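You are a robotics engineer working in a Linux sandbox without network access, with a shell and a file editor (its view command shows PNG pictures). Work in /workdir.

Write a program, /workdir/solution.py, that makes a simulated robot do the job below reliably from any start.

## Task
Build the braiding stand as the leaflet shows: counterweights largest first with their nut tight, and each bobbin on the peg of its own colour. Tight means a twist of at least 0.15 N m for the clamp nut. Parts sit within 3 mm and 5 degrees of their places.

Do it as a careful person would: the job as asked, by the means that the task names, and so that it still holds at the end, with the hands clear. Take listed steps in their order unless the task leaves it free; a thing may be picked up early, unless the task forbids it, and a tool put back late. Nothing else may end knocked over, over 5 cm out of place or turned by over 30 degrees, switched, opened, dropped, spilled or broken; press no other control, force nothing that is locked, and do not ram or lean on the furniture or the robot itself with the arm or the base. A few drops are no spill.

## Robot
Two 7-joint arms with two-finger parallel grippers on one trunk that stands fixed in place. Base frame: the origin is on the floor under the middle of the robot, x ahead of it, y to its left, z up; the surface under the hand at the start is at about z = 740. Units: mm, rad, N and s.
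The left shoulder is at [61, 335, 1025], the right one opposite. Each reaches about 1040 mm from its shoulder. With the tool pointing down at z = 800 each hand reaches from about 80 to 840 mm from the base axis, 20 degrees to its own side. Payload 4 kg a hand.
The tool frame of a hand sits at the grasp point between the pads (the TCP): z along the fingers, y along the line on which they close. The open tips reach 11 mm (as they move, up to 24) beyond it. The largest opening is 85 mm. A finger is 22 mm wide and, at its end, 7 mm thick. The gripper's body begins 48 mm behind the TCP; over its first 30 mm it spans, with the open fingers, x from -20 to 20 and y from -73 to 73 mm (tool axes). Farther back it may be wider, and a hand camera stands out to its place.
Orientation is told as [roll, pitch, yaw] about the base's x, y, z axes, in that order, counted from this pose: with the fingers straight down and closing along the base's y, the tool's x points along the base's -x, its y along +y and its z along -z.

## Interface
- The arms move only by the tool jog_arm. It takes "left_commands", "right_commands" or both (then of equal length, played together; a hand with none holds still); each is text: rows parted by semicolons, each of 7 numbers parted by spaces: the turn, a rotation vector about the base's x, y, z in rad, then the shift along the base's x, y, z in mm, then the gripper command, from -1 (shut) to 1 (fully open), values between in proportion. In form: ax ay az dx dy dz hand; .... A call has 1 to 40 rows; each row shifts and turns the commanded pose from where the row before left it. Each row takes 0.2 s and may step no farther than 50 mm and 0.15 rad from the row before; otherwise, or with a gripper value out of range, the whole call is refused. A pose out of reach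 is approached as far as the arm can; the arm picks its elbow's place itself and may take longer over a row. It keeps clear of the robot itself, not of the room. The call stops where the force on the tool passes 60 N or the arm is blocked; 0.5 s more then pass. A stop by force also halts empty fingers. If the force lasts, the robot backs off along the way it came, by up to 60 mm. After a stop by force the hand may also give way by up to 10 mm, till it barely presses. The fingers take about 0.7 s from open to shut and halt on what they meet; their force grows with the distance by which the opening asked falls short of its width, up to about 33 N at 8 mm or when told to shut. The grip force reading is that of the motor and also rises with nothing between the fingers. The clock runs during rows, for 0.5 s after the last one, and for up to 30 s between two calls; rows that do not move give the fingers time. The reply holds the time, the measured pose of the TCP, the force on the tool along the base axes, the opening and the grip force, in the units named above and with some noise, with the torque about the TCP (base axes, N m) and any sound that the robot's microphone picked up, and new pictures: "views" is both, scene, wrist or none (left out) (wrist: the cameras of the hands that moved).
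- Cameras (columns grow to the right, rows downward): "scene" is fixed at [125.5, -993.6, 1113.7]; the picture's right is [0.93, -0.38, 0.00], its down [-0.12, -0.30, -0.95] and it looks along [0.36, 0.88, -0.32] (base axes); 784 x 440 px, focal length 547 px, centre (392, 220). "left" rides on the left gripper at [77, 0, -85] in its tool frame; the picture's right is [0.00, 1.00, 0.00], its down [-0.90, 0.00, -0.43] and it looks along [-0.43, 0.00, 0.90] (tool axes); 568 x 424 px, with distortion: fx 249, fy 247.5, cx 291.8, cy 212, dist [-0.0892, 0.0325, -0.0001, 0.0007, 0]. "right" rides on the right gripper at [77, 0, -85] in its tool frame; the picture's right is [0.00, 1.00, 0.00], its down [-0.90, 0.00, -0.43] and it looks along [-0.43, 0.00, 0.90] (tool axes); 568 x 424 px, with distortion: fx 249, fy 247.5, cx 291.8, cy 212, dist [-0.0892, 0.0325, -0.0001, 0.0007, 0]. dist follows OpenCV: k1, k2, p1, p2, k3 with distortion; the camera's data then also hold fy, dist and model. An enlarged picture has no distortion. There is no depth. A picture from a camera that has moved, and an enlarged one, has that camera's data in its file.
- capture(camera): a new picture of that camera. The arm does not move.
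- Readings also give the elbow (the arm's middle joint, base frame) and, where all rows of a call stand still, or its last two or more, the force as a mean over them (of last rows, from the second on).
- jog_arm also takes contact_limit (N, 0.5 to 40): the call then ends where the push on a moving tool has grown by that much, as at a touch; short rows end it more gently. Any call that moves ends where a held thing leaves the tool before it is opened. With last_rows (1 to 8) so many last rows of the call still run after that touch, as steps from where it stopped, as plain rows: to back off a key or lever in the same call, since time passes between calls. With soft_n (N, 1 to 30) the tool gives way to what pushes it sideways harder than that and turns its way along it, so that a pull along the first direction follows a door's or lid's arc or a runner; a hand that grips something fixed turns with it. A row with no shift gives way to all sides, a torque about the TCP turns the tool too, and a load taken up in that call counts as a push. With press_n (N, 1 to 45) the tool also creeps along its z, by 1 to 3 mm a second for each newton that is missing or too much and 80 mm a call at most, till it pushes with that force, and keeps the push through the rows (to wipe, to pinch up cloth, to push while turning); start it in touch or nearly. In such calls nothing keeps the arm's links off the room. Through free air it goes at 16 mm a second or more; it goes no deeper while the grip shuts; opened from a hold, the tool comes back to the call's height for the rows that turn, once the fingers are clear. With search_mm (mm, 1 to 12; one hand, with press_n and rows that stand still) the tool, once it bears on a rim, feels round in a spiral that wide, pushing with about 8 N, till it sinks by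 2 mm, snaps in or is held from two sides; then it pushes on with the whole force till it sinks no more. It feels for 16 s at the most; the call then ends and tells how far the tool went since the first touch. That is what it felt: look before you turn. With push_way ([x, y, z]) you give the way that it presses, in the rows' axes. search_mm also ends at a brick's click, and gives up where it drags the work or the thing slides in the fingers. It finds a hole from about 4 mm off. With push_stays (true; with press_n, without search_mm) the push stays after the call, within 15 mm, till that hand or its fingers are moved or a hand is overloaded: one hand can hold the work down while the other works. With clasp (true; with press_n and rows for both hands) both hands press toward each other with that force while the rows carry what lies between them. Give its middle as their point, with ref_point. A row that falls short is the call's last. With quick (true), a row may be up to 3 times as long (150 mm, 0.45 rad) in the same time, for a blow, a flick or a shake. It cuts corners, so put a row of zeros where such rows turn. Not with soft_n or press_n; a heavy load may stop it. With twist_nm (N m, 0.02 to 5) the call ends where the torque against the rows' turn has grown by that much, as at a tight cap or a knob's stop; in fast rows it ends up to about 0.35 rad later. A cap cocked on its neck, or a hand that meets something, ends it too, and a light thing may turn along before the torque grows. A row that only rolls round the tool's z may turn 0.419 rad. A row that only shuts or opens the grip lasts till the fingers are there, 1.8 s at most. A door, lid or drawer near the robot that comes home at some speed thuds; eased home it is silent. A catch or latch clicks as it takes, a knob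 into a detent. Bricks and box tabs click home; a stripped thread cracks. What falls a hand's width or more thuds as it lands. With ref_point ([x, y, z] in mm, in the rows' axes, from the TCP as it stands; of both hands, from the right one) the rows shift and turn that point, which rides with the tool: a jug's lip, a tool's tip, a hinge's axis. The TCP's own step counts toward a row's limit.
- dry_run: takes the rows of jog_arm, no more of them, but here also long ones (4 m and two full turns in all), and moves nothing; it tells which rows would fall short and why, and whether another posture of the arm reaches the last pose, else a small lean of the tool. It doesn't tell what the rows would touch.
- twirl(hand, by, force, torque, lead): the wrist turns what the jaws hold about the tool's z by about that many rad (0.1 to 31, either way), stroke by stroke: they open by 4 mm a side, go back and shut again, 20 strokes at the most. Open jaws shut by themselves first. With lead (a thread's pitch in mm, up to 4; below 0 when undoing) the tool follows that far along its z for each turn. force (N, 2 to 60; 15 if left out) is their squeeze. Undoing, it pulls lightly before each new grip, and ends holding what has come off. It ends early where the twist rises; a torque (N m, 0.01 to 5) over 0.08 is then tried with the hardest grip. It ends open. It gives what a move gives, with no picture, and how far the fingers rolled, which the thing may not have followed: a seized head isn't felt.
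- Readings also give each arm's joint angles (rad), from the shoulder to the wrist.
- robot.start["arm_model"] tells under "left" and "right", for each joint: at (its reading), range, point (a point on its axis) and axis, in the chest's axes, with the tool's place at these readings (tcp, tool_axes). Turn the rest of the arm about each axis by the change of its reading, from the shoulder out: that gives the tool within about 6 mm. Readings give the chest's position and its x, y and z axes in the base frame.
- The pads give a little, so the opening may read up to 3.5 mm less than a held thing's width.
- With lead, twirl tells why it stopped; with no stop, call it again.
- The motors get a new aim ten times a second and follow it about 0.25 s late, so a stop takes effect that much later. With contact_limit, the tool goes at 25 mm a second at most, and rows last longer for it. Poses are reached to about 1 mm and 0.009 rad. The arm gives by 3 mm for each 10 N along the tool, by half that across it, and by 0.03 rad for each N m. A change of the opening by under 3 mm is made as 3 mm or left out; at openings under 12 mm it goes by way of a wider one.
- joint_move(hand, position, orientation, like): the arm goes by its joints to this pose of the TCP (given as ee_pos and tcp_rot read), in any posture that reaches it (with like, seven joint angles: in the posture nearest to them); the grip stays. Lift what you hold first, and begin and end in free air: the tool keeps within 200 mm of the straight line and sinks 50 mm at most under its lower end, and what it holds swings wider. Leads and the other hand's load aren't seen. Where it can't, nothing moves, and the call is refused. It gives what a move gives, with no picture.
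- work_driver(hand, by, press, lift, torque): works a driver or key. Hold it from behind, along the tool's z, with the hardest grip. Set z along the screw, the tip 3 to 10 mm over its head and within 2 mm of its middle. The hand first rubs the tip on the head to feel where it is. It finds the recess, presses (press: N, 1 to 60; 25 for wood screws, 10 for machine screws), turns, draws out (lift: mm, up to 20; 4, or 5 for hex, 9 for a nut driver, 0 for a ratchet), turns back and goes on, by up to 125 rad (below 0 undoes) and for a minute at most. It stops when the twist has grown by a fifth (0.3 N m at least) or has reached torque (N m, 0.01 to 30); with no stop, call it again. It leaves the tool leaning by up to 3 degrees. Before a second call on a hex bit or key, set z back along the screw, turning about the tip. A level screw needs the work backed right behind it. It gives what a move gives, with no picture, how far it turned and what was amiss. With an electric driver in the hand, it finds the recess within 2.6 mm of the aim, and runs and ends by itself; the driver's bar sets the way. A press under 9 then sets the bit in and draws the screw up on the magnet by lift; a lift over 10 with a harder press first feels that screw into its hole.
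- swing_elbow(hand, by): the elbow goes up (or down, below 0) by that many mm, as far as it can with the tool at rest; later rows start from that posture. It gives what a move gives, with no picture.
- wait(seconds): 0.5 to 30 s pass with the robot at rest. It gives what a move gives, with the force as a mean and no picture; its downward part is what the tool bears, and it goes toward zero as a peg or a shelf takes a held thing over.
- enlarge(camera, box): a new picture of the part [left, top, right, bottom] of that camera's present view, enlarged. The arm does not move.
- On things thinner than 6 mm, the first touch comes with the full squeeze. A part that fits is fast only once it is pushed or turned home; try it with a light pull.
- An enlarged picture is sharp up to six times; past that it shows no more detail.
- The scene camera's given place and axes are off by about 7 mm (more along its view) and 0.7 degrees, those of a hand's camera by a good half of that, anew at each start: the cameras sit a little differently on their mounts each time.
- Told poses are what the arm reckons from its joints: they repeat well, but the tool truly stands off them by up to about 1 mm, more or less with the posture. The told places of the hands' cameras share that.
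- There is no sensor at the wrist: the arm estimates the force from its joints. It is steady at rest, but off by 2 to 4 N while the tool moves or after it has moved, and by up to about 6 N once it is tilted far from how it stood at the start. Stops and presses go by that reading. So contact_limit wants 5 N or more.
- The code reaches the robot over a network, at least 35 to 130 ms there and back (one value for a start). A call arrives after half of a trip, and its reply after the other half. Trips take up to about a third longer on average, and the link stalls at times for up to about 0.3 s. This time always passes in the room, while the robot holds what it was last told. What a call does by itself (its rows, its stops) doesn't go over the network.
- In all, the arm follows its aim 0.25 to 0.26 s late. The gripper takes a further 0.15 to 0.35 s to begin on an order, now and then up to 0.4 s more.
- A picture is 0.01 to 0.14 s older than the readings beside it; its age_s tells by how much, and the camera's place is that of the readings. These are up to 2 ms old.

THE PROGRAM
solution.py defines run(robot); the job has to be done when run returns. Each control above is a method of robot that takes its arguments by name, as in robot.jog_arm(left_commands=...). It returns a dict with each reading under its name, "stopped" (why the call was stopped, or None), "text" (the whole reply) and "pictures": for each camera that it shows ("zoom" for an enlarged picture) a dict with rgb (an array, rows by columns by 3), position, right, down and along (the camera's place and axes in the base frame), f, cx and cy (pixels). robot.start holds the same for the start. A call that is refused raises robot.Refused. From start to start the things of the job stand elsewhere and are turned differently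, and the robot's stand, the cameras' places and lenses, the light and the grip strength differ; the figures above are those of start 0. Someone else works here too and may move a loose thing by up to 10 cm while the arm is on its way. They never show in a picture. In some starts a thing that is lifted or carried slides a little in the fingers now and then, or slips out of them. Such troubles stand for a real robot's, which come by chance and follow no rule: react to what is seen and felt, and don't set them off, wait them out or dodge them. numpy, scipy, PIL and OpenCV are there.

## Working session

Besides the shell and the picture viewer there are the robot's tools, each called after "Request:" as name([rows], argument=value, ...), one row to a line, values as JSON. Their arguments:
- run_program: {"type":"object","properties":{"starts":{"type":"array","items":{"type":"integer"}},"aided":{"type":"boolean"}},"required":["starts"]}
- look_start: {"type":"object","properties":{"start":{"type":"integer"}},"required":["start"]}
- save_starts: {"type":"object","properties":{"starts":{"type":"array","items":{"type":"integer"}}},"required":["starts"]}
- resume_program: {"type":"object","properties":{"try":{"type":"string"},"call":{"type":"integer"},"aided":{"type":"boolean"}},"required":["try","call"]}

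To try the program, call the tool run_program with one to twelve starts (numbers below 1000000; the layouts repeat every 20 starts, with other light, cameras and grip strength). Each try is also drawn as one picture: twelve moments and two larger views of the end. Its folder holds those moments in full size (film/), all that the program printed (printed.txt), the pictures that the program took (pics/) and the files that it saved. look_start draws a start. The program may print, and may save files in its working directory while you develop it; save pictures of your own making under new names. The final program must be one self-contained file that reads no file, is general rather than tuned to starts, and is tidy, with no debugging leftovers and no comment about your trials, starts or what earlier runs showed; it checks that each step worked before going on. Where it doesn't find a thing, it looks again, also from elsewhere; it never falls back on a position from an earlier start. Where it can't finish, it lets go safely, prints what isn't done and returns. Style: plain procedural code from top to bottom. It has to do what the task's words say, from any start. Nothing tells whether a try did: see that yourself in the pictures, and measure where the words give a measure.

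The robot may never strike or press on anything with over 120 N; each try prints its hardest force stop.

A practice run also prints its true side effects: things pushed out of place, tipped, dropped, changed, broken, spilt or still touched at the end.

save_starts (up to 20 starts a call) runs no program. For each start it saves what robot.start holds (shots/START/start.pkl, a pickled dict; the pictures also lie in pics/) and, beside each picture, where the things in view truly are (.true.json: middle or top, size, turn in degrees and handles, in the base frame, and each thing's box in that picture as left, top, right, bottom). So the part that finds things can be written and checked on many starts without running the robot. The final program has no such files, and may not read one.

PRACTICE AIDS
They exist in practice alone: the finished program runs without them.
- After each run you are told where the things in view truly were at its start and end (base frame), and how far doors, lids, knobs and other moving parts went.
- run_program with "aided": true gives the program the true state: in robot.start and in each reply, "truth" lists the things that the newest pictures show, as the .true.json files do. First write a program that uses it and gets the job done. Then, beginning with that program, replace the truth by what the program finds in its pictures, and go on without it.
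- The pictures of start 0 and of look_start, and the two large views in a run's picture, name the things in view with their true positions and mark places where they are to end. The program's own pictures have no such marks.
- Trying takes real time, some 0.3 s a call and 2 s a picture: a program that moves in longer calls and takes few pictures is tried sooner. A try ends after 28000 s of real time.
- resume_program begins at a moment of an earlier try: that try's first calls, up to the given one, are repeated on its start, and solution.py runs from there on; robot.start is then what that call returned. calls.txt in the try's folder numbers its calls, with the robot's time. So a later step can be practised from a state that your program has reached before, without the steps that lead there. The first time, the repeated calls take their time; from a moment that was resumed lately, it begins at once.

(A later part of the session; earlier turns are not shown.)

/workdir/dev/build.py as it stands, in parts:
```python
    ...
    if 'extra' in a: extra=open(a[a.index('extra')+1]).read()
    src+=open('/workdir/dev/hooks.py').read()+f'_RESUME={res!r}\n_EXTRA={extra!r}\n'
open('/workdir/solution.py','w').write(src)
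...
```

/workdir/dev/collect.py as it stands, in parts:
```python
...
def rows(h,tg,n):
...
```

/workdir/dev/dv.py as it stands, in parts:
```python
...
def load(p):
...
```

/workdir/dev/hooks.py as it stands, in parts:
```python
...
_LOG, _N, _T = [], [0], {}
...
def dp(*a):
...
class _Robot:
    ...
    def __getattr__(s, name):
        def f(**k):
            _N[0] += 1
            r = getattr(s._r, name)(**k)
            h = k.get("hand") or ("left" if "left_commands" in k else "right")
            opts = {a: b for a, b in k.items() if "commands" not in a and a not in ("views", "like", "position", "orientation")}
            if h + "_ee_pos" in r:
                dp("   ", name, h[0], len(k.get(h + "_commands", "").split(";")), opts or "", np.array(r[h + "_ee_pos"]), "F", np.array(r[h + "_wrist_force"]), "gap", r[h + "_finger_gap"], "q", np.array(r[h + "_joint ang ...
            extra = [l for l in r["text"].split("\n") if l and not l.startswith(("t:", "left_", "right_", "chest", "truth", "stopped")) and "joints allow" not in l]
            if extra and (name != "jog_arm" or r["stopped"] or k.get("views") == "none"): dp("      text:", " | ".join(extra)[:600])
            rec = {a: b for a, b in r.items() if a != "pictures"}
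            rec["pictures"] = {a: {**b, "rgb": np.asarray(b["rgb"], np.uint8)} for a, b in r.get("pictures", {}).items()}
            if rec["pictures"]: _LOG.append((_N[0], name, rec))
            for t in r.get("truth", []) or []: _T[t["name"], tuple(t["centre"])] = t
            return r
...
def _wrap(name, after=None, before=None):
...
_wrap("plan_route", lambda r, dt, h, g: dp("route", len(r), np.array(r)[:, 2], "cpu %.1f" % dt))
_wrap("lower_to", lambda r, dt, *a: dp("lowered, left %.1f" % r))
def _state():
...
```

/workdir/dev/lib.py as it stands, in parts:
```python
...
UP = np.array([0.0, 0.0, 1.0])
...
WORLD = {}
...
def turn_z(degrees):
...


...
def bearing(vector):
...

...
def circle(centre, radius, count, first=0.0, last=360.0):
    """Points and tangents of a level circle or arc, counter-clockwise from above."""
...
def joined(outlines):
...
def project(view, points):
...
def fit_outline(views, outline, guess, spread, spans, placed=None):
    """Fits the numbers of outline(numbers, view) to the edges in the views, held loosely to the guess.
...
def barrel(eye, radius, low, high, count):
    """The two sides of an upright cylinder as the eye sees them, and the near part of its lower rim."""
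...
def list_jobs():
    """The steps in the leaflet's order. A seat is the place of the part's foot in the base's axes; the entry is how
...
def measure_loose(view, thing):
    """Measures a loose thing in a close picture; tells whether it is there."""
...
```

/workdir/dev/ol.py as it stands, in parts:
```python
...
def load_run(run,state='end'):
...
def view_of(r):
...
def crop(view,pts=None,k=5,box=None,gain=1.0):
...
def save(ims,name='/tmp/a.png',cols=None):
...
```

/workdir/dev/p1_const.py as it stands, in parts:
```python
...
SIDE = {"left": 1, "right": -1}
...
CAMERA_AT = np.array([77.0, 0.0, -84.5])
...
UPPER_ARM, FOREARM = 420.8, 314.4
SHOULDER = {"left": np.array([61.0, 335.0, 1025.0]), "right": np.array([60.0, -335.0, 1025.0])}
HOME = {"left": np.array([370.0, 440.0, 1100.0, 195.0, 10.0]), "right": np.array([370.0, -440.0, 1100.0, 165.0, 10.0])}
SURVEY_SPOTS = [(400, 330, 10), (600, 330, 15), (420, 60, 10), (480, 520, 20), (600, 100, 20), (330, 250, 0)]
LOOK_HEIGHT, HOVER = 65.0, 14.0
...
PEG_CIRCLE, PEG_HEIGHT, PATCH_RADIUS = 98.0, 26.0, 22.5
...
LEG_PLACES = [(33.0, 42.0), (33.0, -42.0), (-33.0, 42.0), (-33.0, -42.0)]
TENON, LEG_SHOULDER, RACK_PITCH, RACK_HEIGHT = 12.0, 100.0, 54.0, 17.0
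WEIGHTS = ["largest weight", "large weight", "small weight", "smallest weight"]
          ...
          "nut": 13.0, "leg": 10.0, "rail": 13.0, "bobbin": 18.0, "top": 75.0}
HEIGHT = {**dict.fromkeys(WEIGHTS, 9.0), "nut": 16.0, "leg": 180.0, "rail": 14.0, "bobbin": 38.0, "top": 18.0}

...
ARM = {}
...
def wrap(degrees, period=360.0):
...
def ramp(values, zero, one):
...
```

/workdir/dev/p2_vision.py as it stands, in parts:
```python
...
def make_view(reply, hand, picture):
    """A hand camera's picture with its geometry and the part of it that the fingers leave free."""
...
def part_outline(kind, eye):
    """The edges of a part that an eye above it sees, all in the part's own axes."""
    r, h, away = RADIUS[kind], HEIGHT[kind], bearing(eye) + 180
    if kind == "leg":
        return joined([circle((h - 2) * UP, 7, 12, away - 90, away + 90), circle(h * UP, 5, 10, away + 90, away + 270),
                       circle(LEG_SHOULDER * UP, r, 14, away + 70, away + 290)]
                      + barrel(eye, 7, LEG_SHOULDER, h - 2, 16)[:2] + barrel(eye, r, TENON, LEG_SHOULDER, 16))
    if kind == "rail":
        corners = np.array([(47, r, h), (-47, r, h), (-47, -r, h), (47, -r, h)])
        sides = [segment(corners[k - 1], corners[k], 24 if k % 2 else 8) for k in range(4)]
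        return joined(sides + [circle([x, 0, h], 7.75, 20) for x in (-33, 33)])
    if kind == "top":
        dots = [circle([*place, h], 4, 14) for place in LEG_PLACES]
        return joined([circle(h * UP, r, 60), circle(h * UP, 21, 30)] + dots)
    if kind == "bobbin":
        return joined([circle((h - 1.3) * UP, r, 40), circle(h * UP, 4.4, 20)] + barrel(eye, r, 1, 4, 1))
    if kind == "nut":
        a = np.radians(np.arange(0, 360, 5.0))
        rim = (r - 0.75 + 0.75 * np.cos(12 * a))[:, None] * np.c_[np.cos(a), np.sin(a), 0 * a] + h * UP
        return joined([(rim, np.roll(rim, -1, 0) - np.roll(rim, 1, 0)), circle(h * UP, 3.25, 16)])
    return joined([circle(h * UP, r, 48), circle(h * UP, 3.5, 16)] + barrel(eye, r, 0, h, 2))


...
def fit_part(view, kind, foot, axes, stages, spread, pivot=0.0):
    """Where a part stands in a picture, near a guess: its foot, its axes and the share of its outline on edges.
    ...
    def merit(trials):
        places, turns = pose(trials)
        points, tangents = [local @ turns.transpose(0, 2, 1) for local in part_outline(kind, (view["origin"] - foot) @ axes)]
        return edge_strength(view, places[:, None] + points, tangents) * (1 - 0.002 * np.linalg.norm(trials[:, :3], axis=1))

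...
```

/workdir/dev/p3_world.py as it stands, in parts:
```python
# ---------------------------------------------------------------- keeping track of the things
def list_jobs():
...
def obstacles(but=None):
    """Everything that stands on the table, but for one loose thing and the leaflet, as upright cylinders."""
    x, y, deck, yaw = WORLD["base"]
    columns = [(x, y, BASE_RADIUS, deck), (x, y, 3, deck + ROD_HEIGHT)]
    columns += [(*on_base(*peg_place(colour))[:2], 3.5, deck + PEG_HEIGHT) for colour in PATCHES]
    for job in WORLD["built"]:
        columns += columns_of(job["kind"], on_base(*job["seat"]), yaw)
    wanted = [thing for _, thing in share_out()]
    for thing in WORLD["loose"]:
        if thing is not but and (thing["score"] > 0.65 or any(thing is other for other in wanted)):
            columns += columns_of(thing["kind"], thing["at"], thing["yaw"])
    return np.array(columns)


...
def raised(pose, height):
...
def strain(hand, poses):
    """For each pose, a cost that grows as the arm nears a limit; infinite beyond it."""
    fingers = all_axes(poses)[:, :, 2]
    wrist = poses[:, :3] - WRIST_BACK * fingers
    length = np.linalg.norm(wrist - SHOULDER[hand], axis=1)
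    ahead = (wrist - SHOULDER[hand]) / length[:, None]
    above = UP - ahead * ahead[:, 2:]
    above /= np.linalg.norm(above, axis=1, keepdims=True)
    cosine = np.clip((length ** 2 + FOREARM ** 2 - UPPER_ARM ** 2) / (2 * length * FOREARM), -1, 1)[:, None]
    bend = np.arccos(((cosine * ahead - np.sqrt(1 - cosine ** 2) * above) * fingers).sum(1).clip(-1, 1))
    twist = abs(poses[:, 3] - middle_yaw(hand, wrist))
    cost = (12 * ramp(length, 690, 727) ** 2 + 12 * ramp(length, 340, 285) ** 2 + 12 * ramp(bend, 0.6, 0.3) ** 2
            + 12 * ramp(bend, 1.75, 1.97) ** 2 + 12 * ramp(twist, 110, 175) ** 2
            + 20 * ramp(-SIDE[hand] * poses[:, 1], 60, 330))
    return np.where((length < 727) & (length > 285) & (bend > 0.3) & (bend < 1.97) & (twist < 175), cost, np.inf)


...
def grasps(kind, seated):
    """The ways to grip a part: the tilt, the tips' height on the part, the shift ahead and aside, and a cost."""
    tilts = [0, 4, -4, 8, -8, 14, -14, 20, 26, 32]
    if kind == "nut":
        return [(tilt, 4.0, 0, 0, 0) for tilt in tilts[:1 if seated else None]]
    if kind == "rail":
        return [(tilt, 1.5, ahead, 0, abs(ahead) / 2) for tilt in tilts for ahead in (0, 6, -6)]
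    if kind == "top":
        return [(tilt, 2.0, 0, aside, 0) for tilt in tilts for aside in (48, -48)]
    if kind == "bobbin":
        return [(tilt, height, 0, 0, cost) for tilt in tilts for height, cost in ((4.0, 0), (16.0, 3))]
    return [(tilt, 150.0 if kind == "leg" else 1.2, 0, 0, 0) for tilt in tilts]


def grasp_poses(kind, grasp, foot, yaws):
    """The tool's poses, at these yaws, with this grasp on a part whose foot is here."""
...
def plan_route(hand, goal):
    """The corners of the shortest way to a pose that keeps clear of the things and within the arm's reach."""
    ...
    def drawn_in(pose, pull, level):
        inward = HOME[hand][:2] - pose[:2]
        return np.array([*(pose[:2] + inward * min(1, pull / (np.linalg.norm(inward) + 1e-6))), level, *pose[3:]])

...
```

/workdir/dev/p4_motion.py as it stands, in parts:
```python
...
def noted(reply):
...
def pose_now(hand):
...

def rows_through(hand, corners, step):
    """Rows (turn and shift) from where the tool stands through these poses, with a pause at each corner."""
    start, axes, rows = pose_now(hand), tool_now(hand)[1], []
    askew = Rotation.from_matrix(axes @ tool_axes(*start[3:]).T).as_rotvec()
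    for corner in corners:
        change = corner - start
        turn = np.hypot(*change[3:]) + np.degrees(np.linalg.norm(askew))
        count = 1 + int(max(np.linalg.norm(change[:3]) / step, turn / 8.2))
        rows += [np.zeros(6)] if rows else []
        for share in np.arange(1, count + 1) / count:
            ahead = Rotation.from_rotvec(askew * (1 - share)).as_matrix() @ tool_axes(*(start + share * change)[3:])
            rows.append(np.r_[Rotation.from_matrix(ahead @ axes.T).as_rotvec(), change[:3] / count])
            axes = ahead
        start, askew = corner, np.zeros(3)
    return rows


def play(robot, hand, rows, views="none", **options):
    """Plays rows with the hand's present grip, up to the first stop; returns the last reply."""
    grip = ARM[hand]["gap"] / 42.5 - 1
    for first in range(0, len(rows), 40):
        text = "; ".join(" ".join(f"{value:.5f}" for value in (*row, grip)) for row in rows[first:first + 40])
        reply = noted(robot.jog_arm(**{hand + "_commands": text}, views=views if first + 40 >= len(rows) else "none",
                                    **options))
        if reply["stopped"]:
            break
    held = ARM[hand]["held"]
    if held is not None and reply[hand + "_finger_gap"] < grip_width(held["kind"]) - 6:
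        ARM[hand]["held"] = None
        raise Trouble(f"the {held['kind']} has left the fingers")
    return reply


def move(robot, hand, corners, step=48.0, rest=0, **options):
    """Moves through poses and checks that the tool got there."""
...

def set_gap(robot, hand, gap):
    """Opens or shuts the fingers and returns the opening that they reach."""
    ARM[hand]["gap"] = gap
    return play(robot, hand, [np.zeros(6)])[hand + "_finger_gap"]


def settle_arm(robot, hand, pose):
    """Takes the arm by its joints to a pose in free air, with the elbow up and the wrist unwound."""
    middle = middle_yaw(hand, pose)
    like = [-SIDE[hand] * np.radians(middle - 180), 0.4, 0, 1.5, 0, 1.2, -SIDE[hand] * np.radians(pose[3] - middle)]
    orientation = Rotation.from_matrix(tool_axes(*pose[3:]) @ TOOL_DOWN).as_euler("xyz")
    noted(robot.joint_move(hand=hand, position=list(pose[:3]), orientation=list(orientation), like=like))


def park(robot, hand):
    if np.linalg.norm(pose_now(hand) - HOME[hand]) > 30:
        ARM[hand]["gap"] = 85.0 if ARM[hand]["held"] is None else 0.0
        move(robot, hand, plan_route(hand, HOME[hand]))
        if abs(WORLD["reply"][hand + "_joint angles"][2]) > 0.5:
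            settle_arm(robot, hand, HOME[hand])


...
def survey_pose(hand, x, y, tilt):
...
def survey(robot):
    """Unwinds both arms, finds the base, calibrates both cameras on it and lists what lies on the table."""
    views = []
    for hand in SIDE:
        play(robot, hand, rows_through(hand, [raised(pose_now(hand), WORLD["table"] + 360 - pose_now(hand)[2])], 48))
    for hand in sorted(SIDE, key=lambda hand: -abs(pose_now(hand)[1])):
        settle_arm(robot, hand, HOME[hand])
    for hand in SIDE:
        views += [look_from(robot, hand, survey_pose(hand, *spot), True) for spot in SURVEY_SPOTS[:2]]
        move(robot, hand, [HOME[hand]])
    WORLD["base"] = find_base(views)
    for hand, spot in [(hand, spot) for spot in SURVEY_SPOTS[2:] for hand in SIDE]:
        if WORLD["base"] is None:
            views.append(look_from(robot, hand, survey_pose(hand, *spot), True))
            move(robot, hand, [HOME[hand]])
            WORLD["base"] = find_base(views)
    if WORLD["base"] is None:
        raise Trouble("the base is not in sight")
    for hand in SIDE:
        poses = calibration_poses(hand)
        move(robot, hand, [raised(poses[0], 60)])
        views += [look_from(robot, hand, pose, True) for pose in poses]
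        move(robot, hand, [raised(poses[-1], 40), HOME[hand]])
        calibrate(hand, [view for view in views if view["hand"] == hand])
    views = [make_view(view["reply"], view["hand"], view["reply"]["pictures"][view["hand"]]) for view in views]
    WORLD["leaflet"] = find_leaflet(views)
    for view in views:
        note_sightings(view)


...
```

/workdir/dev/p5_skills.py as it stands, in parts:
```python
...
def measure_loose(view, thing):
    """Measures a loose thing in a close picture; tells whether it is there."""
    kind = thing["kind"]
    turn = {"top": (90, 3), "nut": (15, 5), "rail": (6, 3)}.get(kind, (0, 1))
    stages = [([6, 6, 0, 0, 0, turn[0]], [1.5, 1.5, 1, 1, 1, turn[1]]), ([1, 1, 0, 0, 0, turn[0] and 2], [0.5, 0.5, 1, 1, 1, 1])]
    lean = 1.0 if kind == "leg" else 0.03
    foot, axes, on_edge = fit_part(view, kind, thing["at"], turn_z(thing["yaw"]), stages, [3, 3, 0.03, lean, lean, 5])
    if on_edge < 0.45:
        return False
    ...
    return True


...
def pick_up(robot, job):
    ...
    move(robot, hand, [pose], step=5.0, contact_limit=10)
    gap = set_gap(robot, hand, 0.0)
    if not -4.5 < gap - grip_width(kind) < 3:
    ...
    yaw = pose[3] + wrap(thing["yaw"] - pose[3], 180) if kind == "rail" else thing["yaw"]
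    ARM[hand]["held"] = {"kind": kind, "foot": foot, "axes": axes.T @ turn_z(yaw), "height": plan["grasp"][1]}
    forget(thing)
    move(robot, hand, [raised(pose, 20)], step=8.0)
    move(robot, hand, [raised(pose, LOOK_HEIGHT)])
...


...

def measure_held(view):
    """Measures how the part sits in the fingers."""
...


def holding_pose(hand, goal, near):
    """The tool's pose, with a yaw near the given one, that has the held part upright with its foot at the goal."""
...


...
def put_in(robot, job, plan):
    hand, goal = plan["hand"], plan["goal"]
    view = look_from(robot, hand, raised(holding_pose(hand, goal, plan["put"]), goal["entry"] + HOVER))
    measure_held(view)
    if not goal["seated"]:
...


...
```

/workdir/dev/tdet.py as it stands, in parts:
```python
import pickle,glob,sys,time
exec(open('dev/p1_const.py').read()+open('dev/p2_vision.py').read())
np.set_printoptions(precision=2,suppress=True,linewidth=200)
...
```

Request:
resume_program(try="010_start0", call=22)

```text
start 0: the program ran to its end; ended at 167 s after 23 calls; force stops 0; side effects: none; picture: runs/012_start0/film.png
truly, at the start (base frame, mm): round stand base middle [440.0, -85.0, 776.0], turned -90.0 degrees; largest counterweight middle [507.0, -518.0, 744.0], turned 157.0 degrees; large counterweight middle [424.0, -431.0, 744.0], turned 141.0 degrees; small counterweight middle [269.0, -208.0, 744.0], turned 11.0 degrees; smallest counterweight middle [413.0, -353.0, 744.0], turned 20.0 degrees; stand leg middle [569.0, -261.0, 835.0], turned -89.0 degrees; stand leg middle [570.0, -315.0, 835.0], turned -89.0 degrees; stand leg middle [571.0, -369.0, 835.0], turned -89.0 degrees; stand leg middle [571.0, -423.0, 835.0], turned -89.0 degrees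; leg rail middle [442.0, -269.0, 747.0], turned -112.0 degrees; leg rail middle [408.0, -543.0, 747.0], turned 66.0 degrees; weighted bobbin middle [539.0, 84.0, 759.0], turned -15.0 degrees; weighted bobbin middle [354.0, 286.0, 759.0], turned -175.0 degrees; weighted bobbin middle [306.0, 458.0, 759.0], turned -111.0 degrees; weighted bobbin middle [290.0, 191.0, 759.0], turned 125.0 degrees; weighted bobbin middle [458.0, 93.0, 759.0], turned 58.0 degrees
truly, at the end (base frame, mm): round stand base middle [440.0, -85.0, 776.0], turned -90.0 degrees; largest counterweight middle [507.0, -518.0, 744.0], turned 157.0 degrees; large counterweight middle [424.0, -431.0, 744.0], turned 141.0 degrees; small counterweight middle [269.0, -208.0, 744.0], turned 11.0 degrees; smallest counterweight middle [413.0, -353.0, 744.0], turned 20.0 degrees; stand leg middle [569.0, -261.0, 835.0], turned -89.0 degrees; stand leg middle [570.0, -315.0, 835.0], turned -89.0 degrees; stand leg middle [571.0, -369.0, 835.0], turned -89.0 degrees; stand leg middle [571.0, -423.0, 835.0], turned -89.0 degrees; leg rail middle [442.0, -269.0, 747.0], turned -112.0 degrees; leg rail middle [408.0, -543.0, 747.0], turned 66.0 degrees; weighted bobbin middle [539.0, 84.0, 759.0], turned -15.0 degrees; weighted bobbin middle [357.0, 383.0, 759.0], turned -176.0 degrees; weighted bobbin middle [306.0, 458.0, 759.0], turned -111.0 degrees; weighted bobbin middle [290.0, 191.0, 759.0], turned 125.0 degrees; weighted bobbin middle [458.0, 93.0, 759.0], turned 58.0 degrees
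left: ['largest weight', 'large weight', 'small weight'] calls 45 cpu 2
```

```bash
cd /workdir && grep -E "SHOT|skip" runs/012_start0/dev.txt; cat > /tmp/d.py <<'EOF'
exec(open('/workdir/dev/ol.py').read())
import re
L=load_run('012_start0')
S={}
for l in open('/workdir/runs/012_start0/dev.txt'):
    m=re.match(r'\[(\d+) .*SHOT (\w+) \[(.*)\]',l)
    if m: S.setdefault(m[2],[]).append((view_of(L[int(m[1])]),np.array(m[3].split(),float)))
ims=[]
for name,r,h in (('nut',13,16),('smallest',14,9),('peg',8,26),('bobbin',18,38)):
    for v,at in S[name]:
        px=project(v,np.vstack([circle(at,r,20)[0],circle(at+h*UP,r,20)[0]])); c=((px.min(0)+px.max(0))/2).astype(int); w=50 if name!='bobbin' else 62
        ims.append(crop(v,None,3 if name!='bobbin' else 2,[c[0]-w,max(c[1]-w,0),c[0]+w,c[1]+w],0.7))
save(ims,cols=6)
pickle.dump(S,open('/tmp/S.pkl','wb'))
EOF
python3 /tmp/d.py
```

```text
[23 t78] SHOT nut [ 256. -128.  740.]
[24 t82] SHOT nut [ 256. -128.  740.]
[25 t86] SHOT nut [ 256. -128.  740.]
[27 t93] SHOT smallest [ 414. -350.  740.]
[27 t93] skip the right arm has no way to [ 414. -350.  780.]
[28 t100] SHOT smallest [ 414. -350.  740.]
[29 t106] skip the right arm stopped 13 mm short: None
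[29 t106] skip the right arm has no way to [ 410. -541.  790.]
[30 t112] SHOT rail [ 409.7 -541.   740. ]
[31 t116] SHOT peg [ 348.6 -122.   764. ]
[31 t116] skip the right arm has no way to [ 349. -122.  824.]
[32 t122] SHOT peg [ 348.6 -122.   764. ]
[35 t135] SHOT bobbin [352. 286. 740.]
[35 t135] skip the left arm has no way to [352. 286. 802.]
[36 t141] SHOT bobbin [352. 286. 740.]
[37 t147] SHOT top [508. 210. 740.]
[38 t150] SHOT top [508. 210. 740.]
[39 t154] SHOT top [508. 210. 740.]
[42 t161] SHOT leg [ 576.2 -419.   745. ]
[43 t164] SHOT leg [ 576.2 -419.   745. ]
[44 t166] SHOT leg [ 576.2 -419.   745. ]
[45 t167] SHOT leg [ 576.2 -419.   745. ]
```

View /tmp/a.png

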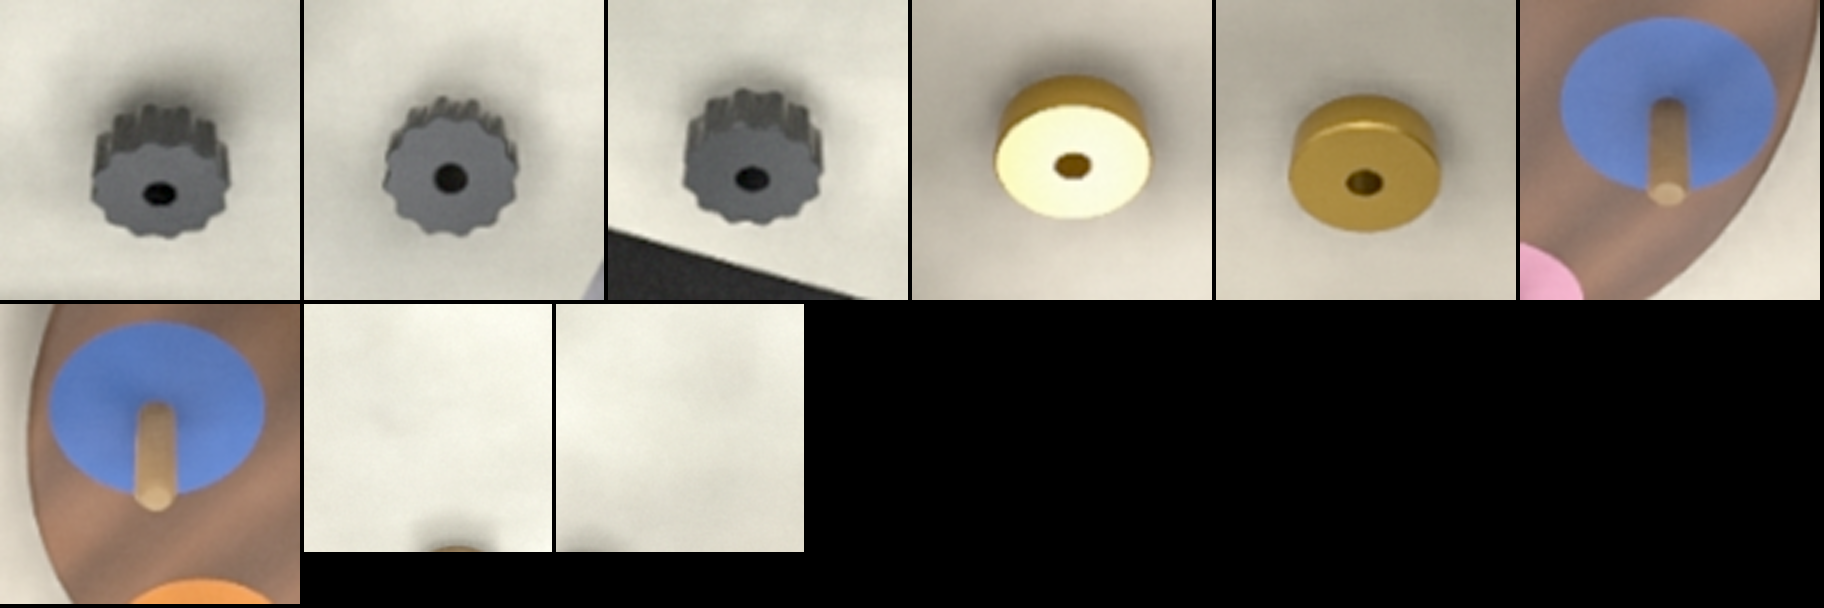

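```bash
cd /workdir && grep -A2 -E "^\[29 " runs/012_start0/dev.txt | cut -c1-500 | head -5; cat > /tmp/d2.py <<'EOF'
exec(open('/workdir/dev/ol.py').read())
L=load_run('012_start0'); S=pickle.load(open('/tmp/S.pkl','rb')); ims=[]
def go(name,ol,guess,spread,k=4,spans=(4,3,2,2),idx=None):
    vs=[v for v,_ in S[name]]; vs=[vs[i] for i in idx] if idx else vs
    n,e,_=fit_outline(vs,ol,guess,spread,spans); print(name,n,'%.2f'%e)
    for v in vs[:2]: ims.append(crop(v,ol(n,v)[0],k,gain=0.7))
    return n
def near(eye,r,z,cnt=16):
    t,h=bearing(eye),np.degrees(np.arccos(r/np.hypot(*eye[:2]))); return circle(z*UP,r,cnt,t-h,t+h)
def nut(n,v):
    f=np.array([n[0],n[1],740]); eye=v['origin']-f
    a=np.radians(np.arange(0,360,4.0)); rim=(n[3]+n[4]*np.cos(12*(a-np.radians(n[6]))))[:,None]*np.c_[np.cos(a),np.sin(a),0*a]
    tg=np.roll(rim,-1,0)-np.roll(rim,1,0); m=np.argsort(-(np.c_[np.cos(a),np.sin(a)]@(v['origin']-S['nut'][0][1])[:2]))[:24]
    p,t=joined([(rim+n[2]*UP,tg),circle(n[2]*UP,n[5],20),(rim[m]+n[7]*UP,tg[m])]); return p+f,t
go('nut',nut,[256.4,-125.8,16,12.2,0.75,3.2,0.5,3],[5,5,5,3,3,3,10,5])
def wt(n,v):
    f=np.array([n[0],n[1],740]); eye=v['origin']-f; aw=bearing(eye)+180
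    p,t=joined([circle(n[2]*UP,n[3],30,aw-90,aw+90),circle(n[2]*UP,n[6],30,aw+90,aw+270),circle(n[2]*UP,n[4],20),near(eye,n[5],0)]); return p+f,t
go('smallest',wt,[412.2,-352.4,9,14,3.4,14,14],[5]*7)
def peg(n,v):
    f=np.array([n[0],n[1],764]); eye=v['origin']-f
    p,t=joined([circle(0.3*UP,n[5],40),circle(n[2]*UP,n[3],20)]+barrel(eye,n[4],0,20,10)[:2]); return p+f,t
go('peg',peg,[348.6,-122,26,3,3.6,22.5],[5]*6)
def top(n,v):
    f=np.array([n[0],n[1],740]); eye=v['origin']-f; aw=bearing(eye)+180
    p,t=joined([circle(n[2]*UP,n[3],60,aw-80,aw+80),circle(n[2]*UP,n[4],30)]+[circle([sx*n[5],sy*n[6],n[2]],n[7],14) for sx in(-1,1) for sy in(-1,1)]); R=turn_z(n[8]); return p@R.T+f,t@R.T
v,at=S['top'][1]; WORLD['jobs']=list_jobs(); th={'kind':'top','at':at,'yaw':0}; print(measure_loose(v,th),th)
go('top',top,[*th['at'][:2],18,75,21,33,42,4,th['yaw']],[5]*9,2,(6,4,3,2))
def leg(n,v):
    f=np.array([n[0],n[1],745]); eye=v['origin']-f; aw=bearing(eye)+180
    p,t=joined(barrel(eye,n[2],20,95,14)[:2]+barrel(eye,n[3],105,175,14)[:2]+[near(eye,10,n[4]),near(eye,10,n[5]),circle(n[6]*UP,n[7],12,aw-80,aw+80)]); return p+f,t
n=go('leg',leg,[571.1,-422.3,10,7,13,100,180,6],[5]*8,3,idx=[2,3,0,1])
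save(ims,cols=6)
EOF
python3 /tmp/d2.py
```

```text
[29 t100]     jog_arm r 30  [ 410.4 -527.8  789.4] F [-0.9 -0.5 -2. ] gap 85.1 q [-3.1 -1.3 -1.6  1.9 -1.3  1.7 -0.1] 
[29 t106] skip the right arm stopped 13 mm short: None
[29 t106] skip the right arm has no way to [ 410. -541.  790.]
[29 t106] route 2 [790. 790.] cpu 0.0
[30 t106]     jog_arm r 25  [ 410.  -540.6  790.3] F [-0.1 -1.  -0.8] gap 85.1 q [-2.8 -1.2 -1.7  1.9 -1.1  1.2  2.5] 
nut [ 256.73 -125.75   16.82   11.86    0.56    3.07    2.32    6.13] 0.89
smallest [ 412.79 -351.77    9.68   13.39    3.25   13.26   13.55] 0.89
peg [ 349.2  -121.83   26.16    2.83    3.93   22.55] 0.97
False {'kind': 'top', 'at': array([508., 210., 740.]), 'yaw': 0}
top [508.01 212.14  17.14  77.82  20.69  34.03  42.06   3.91   0.13] 0.46
leg [ 571.55 -422.08    9.64    6.76   14.67   99.47  181.26    4.97] 0.90
```

View /tmp/a.png

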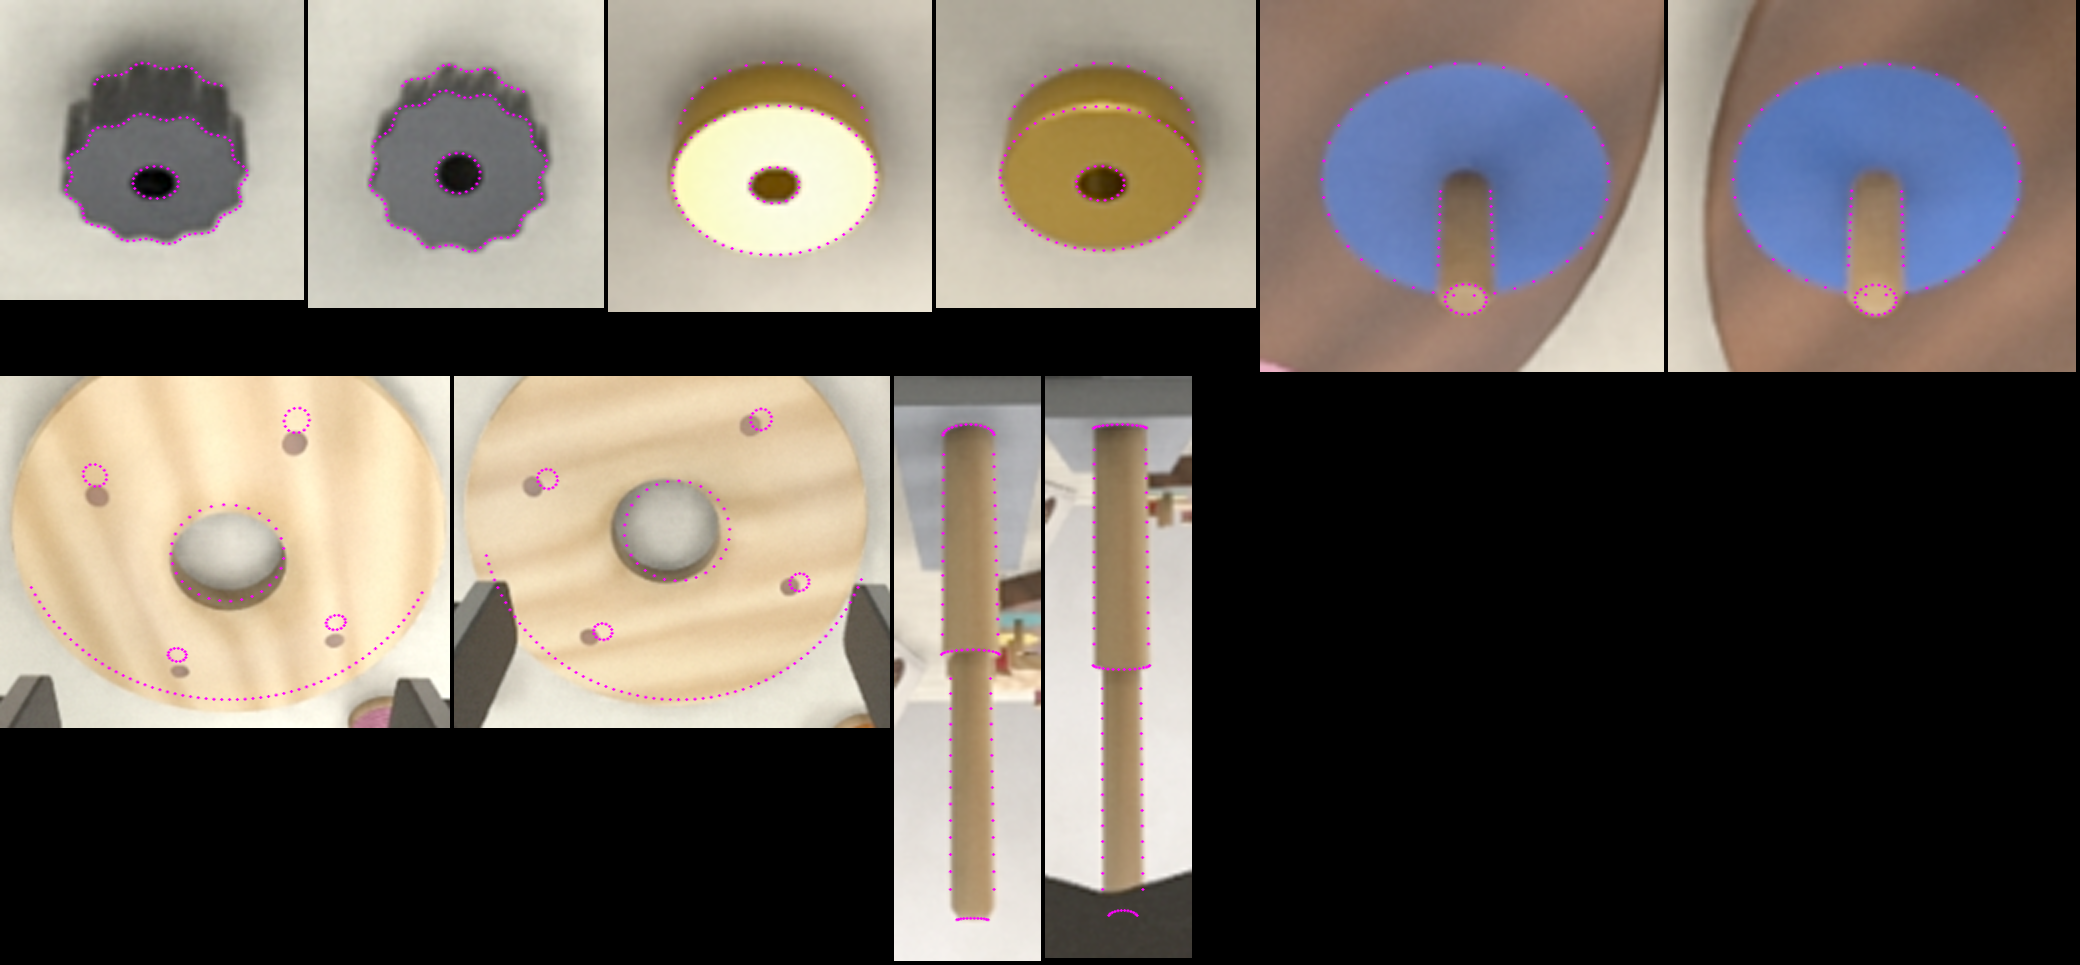

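```bash
cd /workdir && grep -hE "jog_arm|joint_move" runs/010_start0/dev.txt | grep -v contact | awk '{n=$5; if (n>=7 || $3=="joint_move") print}' | sed 's/F \[[^]]*\]//; s/gap [0-9.]*//' | cut -c1-130; echo; grep -hE "jog_arm r|joint_move r" runs/012_start0/dev.txt | sed 's/F \[[^]]*\]//; s/gap [0-9.]*//' | cut -c1-130
```

```text
[3 t2]     joint_move r 1 {'hand': 'right'} [ 369.8 -439.5 1099.5]   q [-0.6 -0.1 -0.3  1.8 -0.   1.3  0.1] 
[4 t9]     joint_move l 1 {'hand': 'left'} [ 369.9  440.3 1100.1]   q [-0.6 -0.1 -0.2  1.8 -0.   1.3  0.1] 
[6 t19]     jog_arm l 7  [ 600.1  330.  1085.4]   q [-0.2  0.4 -0.4  1.3  0.2  1.2 -0.3] 
[9 t24]     jog_arm r 7  [ 600.5 -329.9 1084.1]   q [-0.3  0.4 -0.4  1.3  0.3  1.2 -0.3] 
[11 t28]     jog_arm l 11  [ 438.   -34.  1015.9]   q [ 0.5  0.5 -0.2  1.4 -0.   1.2 -2.3] 
[13 t37]     jog_arm l 13  [412.6 -91.  955. ]   q [ 0.8  0.6 -0.4  1.4  0.5  1.2 -1.5] 
[14 t40]     jog_arm l 14  [430.6 -44.5 954.6]   q [ 0.   0.7 -1.   1.6  0.6  0.9  0.2] 
[15 t43]     jog_arm l 13  [407.4 -93.6 954.5]   q [ 0.4  0.9 -1.2  1.3  0.9  1.5  1.3] 
[16 t46]     jog_arm l 24  [ 370.1  441.1 1100.8]   q [-1.3 -0.1 -0.8  1.8 -0.1  1.3  0.2] 
[17 t52]     jog_arm r 12  [ 426.1 -130.3 1014.4]   q [ 0.1  0.2 -0.4  1.7 -0.   1.1 -2.3] 
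[19 t58]     jog_arm r 13  [415.2 -72.  955.5]   q [ 0.3  0.4 -0.6  1.8  0.6  1.1 -1.7] 
[20 t61]     jog_arm r 14  [ 421.4 -121.8  955.5]   q [-0.6  0.5 -1.3  2.   0.5  0.8  0.1] 
[21 t64]     jog_arm r 13  [411.  -66.2 955.5]   q [-0.1  0.8 -1.4  1.7  0.9  1.4  1.1] 
[22 t67]     jog_arm r 23  [ 369.3 -441.6 1100.5]   q [-2.   0.2 -1.9  1.8  0.3  1.3 -0.2] 
[23 t72]     jog_arm r 9  [ 507.8 -515.   825.9]   q [-0.9  0.8 -0.8  1.7  0.7  1.  -0.6] 
[29 t98]     jog_arm r 15  [440.  -84.4 848.5]   q [ 0.1  0.7 -0.8  1.8  0.6  0.9 -1.5] 
[38 t124]     jog_arm r 13  [ 424.5 -424.9  828.1]   q [-0.8  0.6 -0.8  2.   0.7  0.8 -0.8] 
[44 t134]     jog_arm r 17  [439.4 -84.3 848.9]   q [ 0.1  0.7 -0.7  1.8  0.6  0.9 -1.5] 
[56 t158]     jog_arm r 12  [ 271.8 -206.4  830.6]   q [-0.2  0.7 -1.   2.2  0.6  0.9 -0.8] 
[62 t169]     jog_arm r 11  [444.1 -83.3 850.7]   q [ 0.1  0.9 -0.9  1.5  0.6  1.3 -0.7] 
[72 t201]     jog_arm r 12  [ 415.  -354.2  830.6]   q [-0.6  0.7 -0.9  2.   0.7  0.9 -0.3] 
[79 t213]     jog_arm r 16  [442.6 -84.3 851.7]   q [ 0.1  0.8 -0.8  1.7  0.6  1.1 -0.7] 
[88 t231]     jog_arm r 10  [ 370.8 -439.3 1099.5]   q [-1.2 -0.1 -0.7  1.8 -0.1  1.3  0.2] 
[89 t234]     joint_move r 1 {'hand': 'right'} [ 370.  -439.7 1099.6]   q [-0.6 -0.1 -0.2  1.8 -0.   1.3  0.1] 
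[90 t236]     jog_arm l 16  [ 259.5 -128.4  832.7]   q [-1.6 -0.8 -2.4  1.6 -0.6  1.  -0.9] 
[96 t247]     jog_arm l 10  [439.4 -84.3 852. ]   q [-2.  -0.9 -2.4  1.3 -0.6  1.2 -0.7] 
[103 t280]     jog_arm l 13  [ 369.4  439.9 1098.3]   q [-1.5 -0.1 -1.   1.8 -0.2  1.3  0.3] 
[104 t284]     joint_move l 1 {'hand': 'left'} [ 370.   439.5 1099.6]   q [-0.7 -0.1 -0.3  1.8 -0.1  1.3  0.1] 
[105 t287]     jog_arm r 7  [ 576.1 -419.4  984.5]   q [-0.3  0.6 -0.3  1.3  0.2  1.3 -0.1] 
[111 t298]     jog_arm r 17  [472.6 -42.5 953. ]   q [ 0.4  0.6 -0.4  1.4  0.2  1.2 -1. ] 

[27 t90]     jog_arm r 12  [ 414.4 -349.8  779.6]   q [-2.7 -0.9 -2.1  2.1 -1.1  1.  -0.3] 
[28 t93]     jog_arm r 28  [ 414.5 -350.3  780.5]   q [-2.7 -0.7 -2.6  2.1 -0.2  0.5  1.7] 
[29 t100]     jog_arm r 30  [ 410.4 -527.8  789.4]   q [-3.1 -1.3 -1.6  1.9 -1.3  1.7 -0.1] 
[30 t106]     jog_arm r 25  [ 410.  -540.6  790.3]   q [-2.8 -1.2 -1.7  1.9 -1.1  1.2  2.5] 
[31 t112]     jog_arm r 19  [ 349.2 -121.3  824.5]   q [-1.9 -1.4 -1.3  2.1 -1.3  1.9 -0.1] 
[32 t116]     jog_arm r 26  [ 350.  -121.1  824.1]   q [-1.6 -0.9 -1.8  2.1 -0.9  1.   2.4] 
[33 t122]     jog_arm r 18  [ 369.1 -440.5 1099.1]   q [-2.4 -0.7 -1.   1.8 -0.7  1.7  1.1] 
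[34 t126]     joint_move r 1 {'hand': 'right'} [ 369.6 -440.  1100.3]   q [-0.7 -0.1 -0.3  1.8 -0.1  1.3  0.1] 
[42 t159]     jog_arm r 7  [ 576.4 -418.8  979.9]   q [-0.3  0.6 -0.3  1.3  0.2  1.3 -0.1] 
[43 t161]     jog_arm r 12  [ 576.3 -419.   979.9]   q [-0.1  0.6  0.1  1.3 -0.   1.3 -1.4] 
[44 t164]     jog_arm r 7  [ 576.1 -569.3  874.9]   q [-0.7  1.1 -0.1  0.8 -0.4  1.7 -0.9] 
[45 t166]     jog_arm r 4  [ 576.3 -588.2  804.9]   q [-0.8  1.4 -0.2  0.5 -0.5  1.9 -0.9] 
```

```bash
cd /workdir && python3 - <<'EOF'
def rep(f,*pairs):
    s=open(f).read()
    for a,b in pairs:
        assert a in s,(f,a)
        s=s.replace(a,b)
    open(f,'w').write(s)
def between(f,a,b,new):
    s=open(f).read(); i=s.index(a); j=s.index(b,i) if b else len(s)
    open(f,'w').write(s[:i]+new+s[j:])
open('dev/ed.py','w').write('''def rep(f,*pairs):
    f='/workdir/dev/'+f; s=open(f).read()
    for a,b in pairs:
        assert a in s,(f,a)
        s=s.replace(a,b)
    open(f,'w').write(s)
def between(f,a,b,new):
    f='/workdir/dev/'+f; s=open(f).read(); i=s.index(a); j=s.index(b,i) if b else len(s)
    open(f,'w').write(s[:i]+new+s[j:])
''')
exec(open('dev/ed.py').read())
rep('p1_const.py',('= 12.0, 100.0, 54.0, 17.0','= 14.0, 100.0, 54.0, 19.0'),('"nut": 16.0','"nut": 16.5'),
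 ('np.array([370.0, 440.0, 1100.0, 195.0, 10.0])','np.array([490.0, 500.0, 1085.0, 200.0, 0.0])'),('np.array([370.0, -440.0, 1100.0, 165.0, 10.0])','np.array([490.0, -500.0, 1085.0, 160.0, 0.0])'),
 ('[(400, 330, 10), (600, 330, 15), (420, 60, 10), (480, 520, 20), (600, 100, 20), (330, 250, 0)]','[(440, 330, 0), (600, 330, 15), (420, 60, 5), (520, 520, 20), (600, 100, 20), (440, 500, -10)]'))
rep('p2_vision.py',('(r - 0.75 + 0.75 * np.cos(12 * a))','(11.9 + 0.6 * np.cos(12 * a))'),('circle(h * UP, 3.25, 16)','circle(h * UP, 3.1, 16)'),
 ('joined([circle(h * UP, r, 48), circle(h * UP, 3.5, 16)] + barrel(eye, r, 0, h, 2))','joined([circle(h * UP, r - 0.45, 48), circle(h * UP, 3.3, 16)] + barrel(eye, r - 0.2, 0.3, h, 1))'),
 ('barrel(eye, 7, LEG_SHOULDER, h - 2, 16)[:2] + barrel(eye, r, TENON, LEG_SHOULDER, 16)','barrel(eye, 6.8, LEG_SHOULDER, h - 2, 16)[:2] + barrel(eye, 9.7, TENON, LEG_SHOULDER, 16)'),
 ('(1 - 0.002 * np','(1 - 0.006 * np'))
rep('p3_world.py',('''    twist = abs(''','''    lean = np.arccos(ahead[:, 2]) - np.arcsin(FOREARM / UPPER_ARM * np.sqrt(1 - cosine[:, 0] ** 2))
    twist = abs('''),('''            + 20 * ramp(-SIDE''','''            + 20 * ramp(lean, 0.25, 0) + 20 * ramp(-SIDE'''),
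 ('inward = HOME[hand][:2] - pose[:2]','inward = np.array([440, SIDE[hand] * 150]) - pose[:2]'),
 (', 3.5, deck + PEG_HEIGHT)',', 4, deck + PEG_HEIGHT)'))
rep('p4_motion.py',('def rows_through(hand, corners, step):','def rows_through(hand, corners, step, turn_step=8.2):'),('turn / 8.2))','turn / turn_step))'),
 ('''    grip = ARM[hand]["gap"] / 42.5 - 1
    for first in range(0, len(rows), 40):
        text = "; ".join(" ".join(f"{value:.5f}" for value in (*row, grip)) for row in rows[first:first + 40])
        reply = noted(robot.jog_arm(**{hand + "_commands": text}, views=views if first + 40 >= len(rows) else "none",
                                    **options))
''','''    for first in range(0, len(rows), 40):
        reply = noted(robot.jog_arm(**commands(hand, rows[first:first + 40]), **options,
                                    views=views if first + 40 >= len(rows) else "none"))
'''),('def play(','''def commands(hand, rows):
    grip = ARM[hand]["gap"] / 42.5 - 1
    return {hand + "_commands": "; ".join(" ".join(f"{value:.5f}" for value in (*row, grip)) for row in rows)}


def play('''),
 ('''def set_gap(robot, hand, gap):''','''def set_gap(robot, hand, gap, views="none"):'''),('return play(robot, hand, [np.zeros(6)])[hand','return play(robot, hand, [np.zeros(6)], views)[hand'))
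between('p4_motion.py','def park(','# ------------','''def is_twisted(hand):
    """Whether the elbow has wandered so far round that a joint may soon meet its end."""
    angles = WORLD["reply"][hand + "_joint angles"]
    return angles[1] < -0.05 or abs(angles[2]) > 1.35


def falls_short(robot, hand, corners):
    reply = robot.dry_run(**commands(hand, rows_through(hand, corners, 250, 50)[:40]))
    return bool(reply.get(hand + " hand would fall short"))


def park(robot, hand):
    """Takes a hand out of the other's way and sets its arm straight."""
    if np.linalg.norm(pose_now(hand) - HOME[hand]) > 30:
        ARM[hand]["gap"] = 85.0 if ARM[hand]["held"] is None else 0.0
        way = plan_route(hand, HOME[hand])
        if falls_short(robot, hand, way):
            noted(robot.swing_elbow(hand=hand, by=150))
        move(robot, hand, way)
    if is_twisted(hand):
        settle_arm(robot, hand, HOME[hand])


def travel(robot, hand, pose, onward=(), **options):
    """Goes to a pose round the things in the way, in a posture that reaches the onward poses too."""
    way = plan_route(hand, pose)
    if falls_short(robot, hand, [*way, *onward]):
        noted(robot.swing_elbow(hand=hand, by=150))
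        if falls_short(robot, hand, [*way, *onward]):
            park(robot, hand)
            settle_arm(robot, hand, HOME[hand])
            way = plan_route(hand, pose)
    return move(robot, hand, way, **options)


def picture_of(reply, hand):
    return make_view(reply, hand, reply["pictures"][hand])


def look_from(robot, hand, pose, onward=()):
    """Goes to a pose and takes a picture there with the hand's camera."""
    return picture_of(travel(robot, hand, pose, onward, rest=2, views="wrist"), hand)


def glance_from(robot, hand, pose):
    """The same, straight through free air."""
    return picture_of(move(robot, hand, [pose], rest=2, views="wrist"), hand)


''')
rep('p4_motion.py',('look_from(robot, hand, survey_pose(hand, *spot), True)','glance_from(robot, hand, survey_pose(hand, *spot))'),('look_from(robot, hand, pose, True)','glance_from(robot, hand, pose)'),
 ('make_view(view["reply"], view["hand"], view["reply"]["pictures"][view["hand"]])','picture_of(view["reply"], view["hand"])'),
 ('''        move(robot, hand, [raised(poses[-1], 40), HOME[hand]])
''','''        move(robot, hand, [raised(poses[-1], 40), HOME[hand]])
        settle_arm(robot, hand, HOME[hand])
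'''),('np.radians(middle - 180), 0.4, 0, 1.5, 0, 1.2,','np.radians(middle - 180) - 0.15, 0.4, -0.25, 1.3, 0.1, 1.4,'))
rep('p5_skills.py',('''        ARM[hand]["gap"] = 85.0
        view = look_from(robot, hand, raised(plan["pick"], LOOK_HEIGHT))''','''        if is_twisted(hand):
            park(robot, hand)
        ARM[hand]["gap"] = 85.0
        view = look_from(robot, hand, raised(plan["pick"], LOOK_HEIGHT), [plan["pick"]])'''),
 ('''    stages = [([6, 6, 0, 0, 0, turn[0]], [1.5, 1.5, 1, 1, 1, turn[1]]), ([1, 1, 0, 0, 0, turn[0] and 2], [0.5, 0.5, 1, 1, 1, 1])]
''','''    reach = 16 if kind == "top" else 7.5
    stages = [([reach, reach, 0, 0, 0, 0], [1.5] * 6), ([1.5, 1.5, 0, 0, 0, turn[0]], [1.5] * 5 + [turn[1]]),
              ([1, 1, 0, 0, 0, turn[0] and 2], [0.5] * 5 + [1])]
'''),
 ('''    if kind == "nut":
        pose = grasp_poses(kind, plan["grasp"], thing["at"], [pose[3] + wrap(thing["yaw"] + 15 - pose[3], 30)])[0]
''',''),('gap = set_gap(robot, hand, 0.0)','gap = set_gap(robot, hand, 0.0, "wrist")'),
 ('''"height": plan["grasp"][1]}
''','''"height": plan["grasp"][1]}
    learn_grip(picture_of(WORLD["reply"], hand))
'''),('goal["entry"] + HOVER))\n    measure_held','goal["entry"] + HOVER), [plan["put"]])\n    measure_held'))
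between('p5_skills.py','def measure_held','def holding_pose','''def fit_held(view, foot, axes, stages, free=True):
    """Fits the held part in a picture; the guess and the result are in the tool's frame."""
    held, (position, tool) = ARM[view["hand"]]["held"], view["tool"]
    kind, give = held["kind"], 5 if free else 0.03
    spread = [5, 2, give, give, give, 3] if kind == "top" else [5, 1, give, 0.1, give, 1 if kind == "rail" else 10]
    foot, axes, on_edge = fit_part(view, kind, position + tool @ foot, tool @ axes, stages, spread,
                                   (held["height"] + HEIGHT[kind]) / 2)
    return (foot - position) @ tool, tool.T @ axes, on_edge


def learn_grip(view):
    """Notes where the part sits in the fingers, and how it looks there, while it still stands where it stood."""
    held = ARM[view["hand"]]["held"]
    turn = 15 if held["kind"] == "nut" else 0
    foot, axes, on_edge = fit_held(view, held["foot"], held["axes"], [([2, 0, 0, 0, 0, turn], [0.5] * 5 + [3])], False)
    if on_edge > 0.45:
        held.update(foot=foot, axes=axes)
    held["looks"] = fit_held(view, held["foot"], held["axes"], [([0] * 6, [1] * 6)])


def measure_held(view):
    """Compares the part in the fingers with how it looked before, and notes how it has slid."""
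    held = ARM[view["hand"]]["held"]
    foot, axes, on_edge = held["looks"]
    now = fit_held(view, foot, axes, [([0] * 6, [1] * 6)])
    turn = np.degrees(Rotation.from_matrix(now[1] @ axes.T).as_rotvec())
    shift = now[0] - foot
    across = np.linalg.norm(np.cross(shift, foot - CAMERA_AT)) / np.linalg.norm(foot - CAMERA_AT)
    if now[2] > on_edge - 0.15 and np.linalg.norm(shift) < 2 and across < 0.6 and abs(turn[1]) < 2.5:
        return True
    wide = fit_held(view, foot, axes, [([6, 0, 12, 0, 16, 0], [1.5] * 4 + [2] * 2), ([1, 0, 1, 0, 1.5, 0], [0.5] * 6)])
    now = max(now, wide, key=lambda fit: fit[2])
    if now[2] > 0.45:
        turn = now[1] @ axes.T
        held.update(foot=now[0] + turn @ (held["foot"] - foot), axes=turn @ held["axes"], looks=now)
    return now[2] > 0.45


''')
rep('hooks.py',('_wrap("lower_to"','''_H = [None]
_wrap("measure_held", lambda r, dt, v: dp("held", r, "SLID" if abs(ARM[v["hand"]]["held"]["foot"] - _H[0]).max() > 0 else "", ARM[v["hand"]]["held"]["foot"] - _H[0]), lambda v: _H.__setitem__(0, ARM[v["hand"]]["held"]["foot"].copy()))
_wrap("falls_short", lambda r, dt, *a: r and dp("WOULD FALL SHORT"))
_wrap("lower_to"'''),('            _N[0] += 1\n','            _N[0] += 1\n'),
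('if extra and (name != "jog_arm"','if extra and (name != "dry_run" or any("fall short" in a for a in r)) and (name != "jog_arm"'))
EOF
python3 dev/build.py
```

```text
built 1401 lines
```

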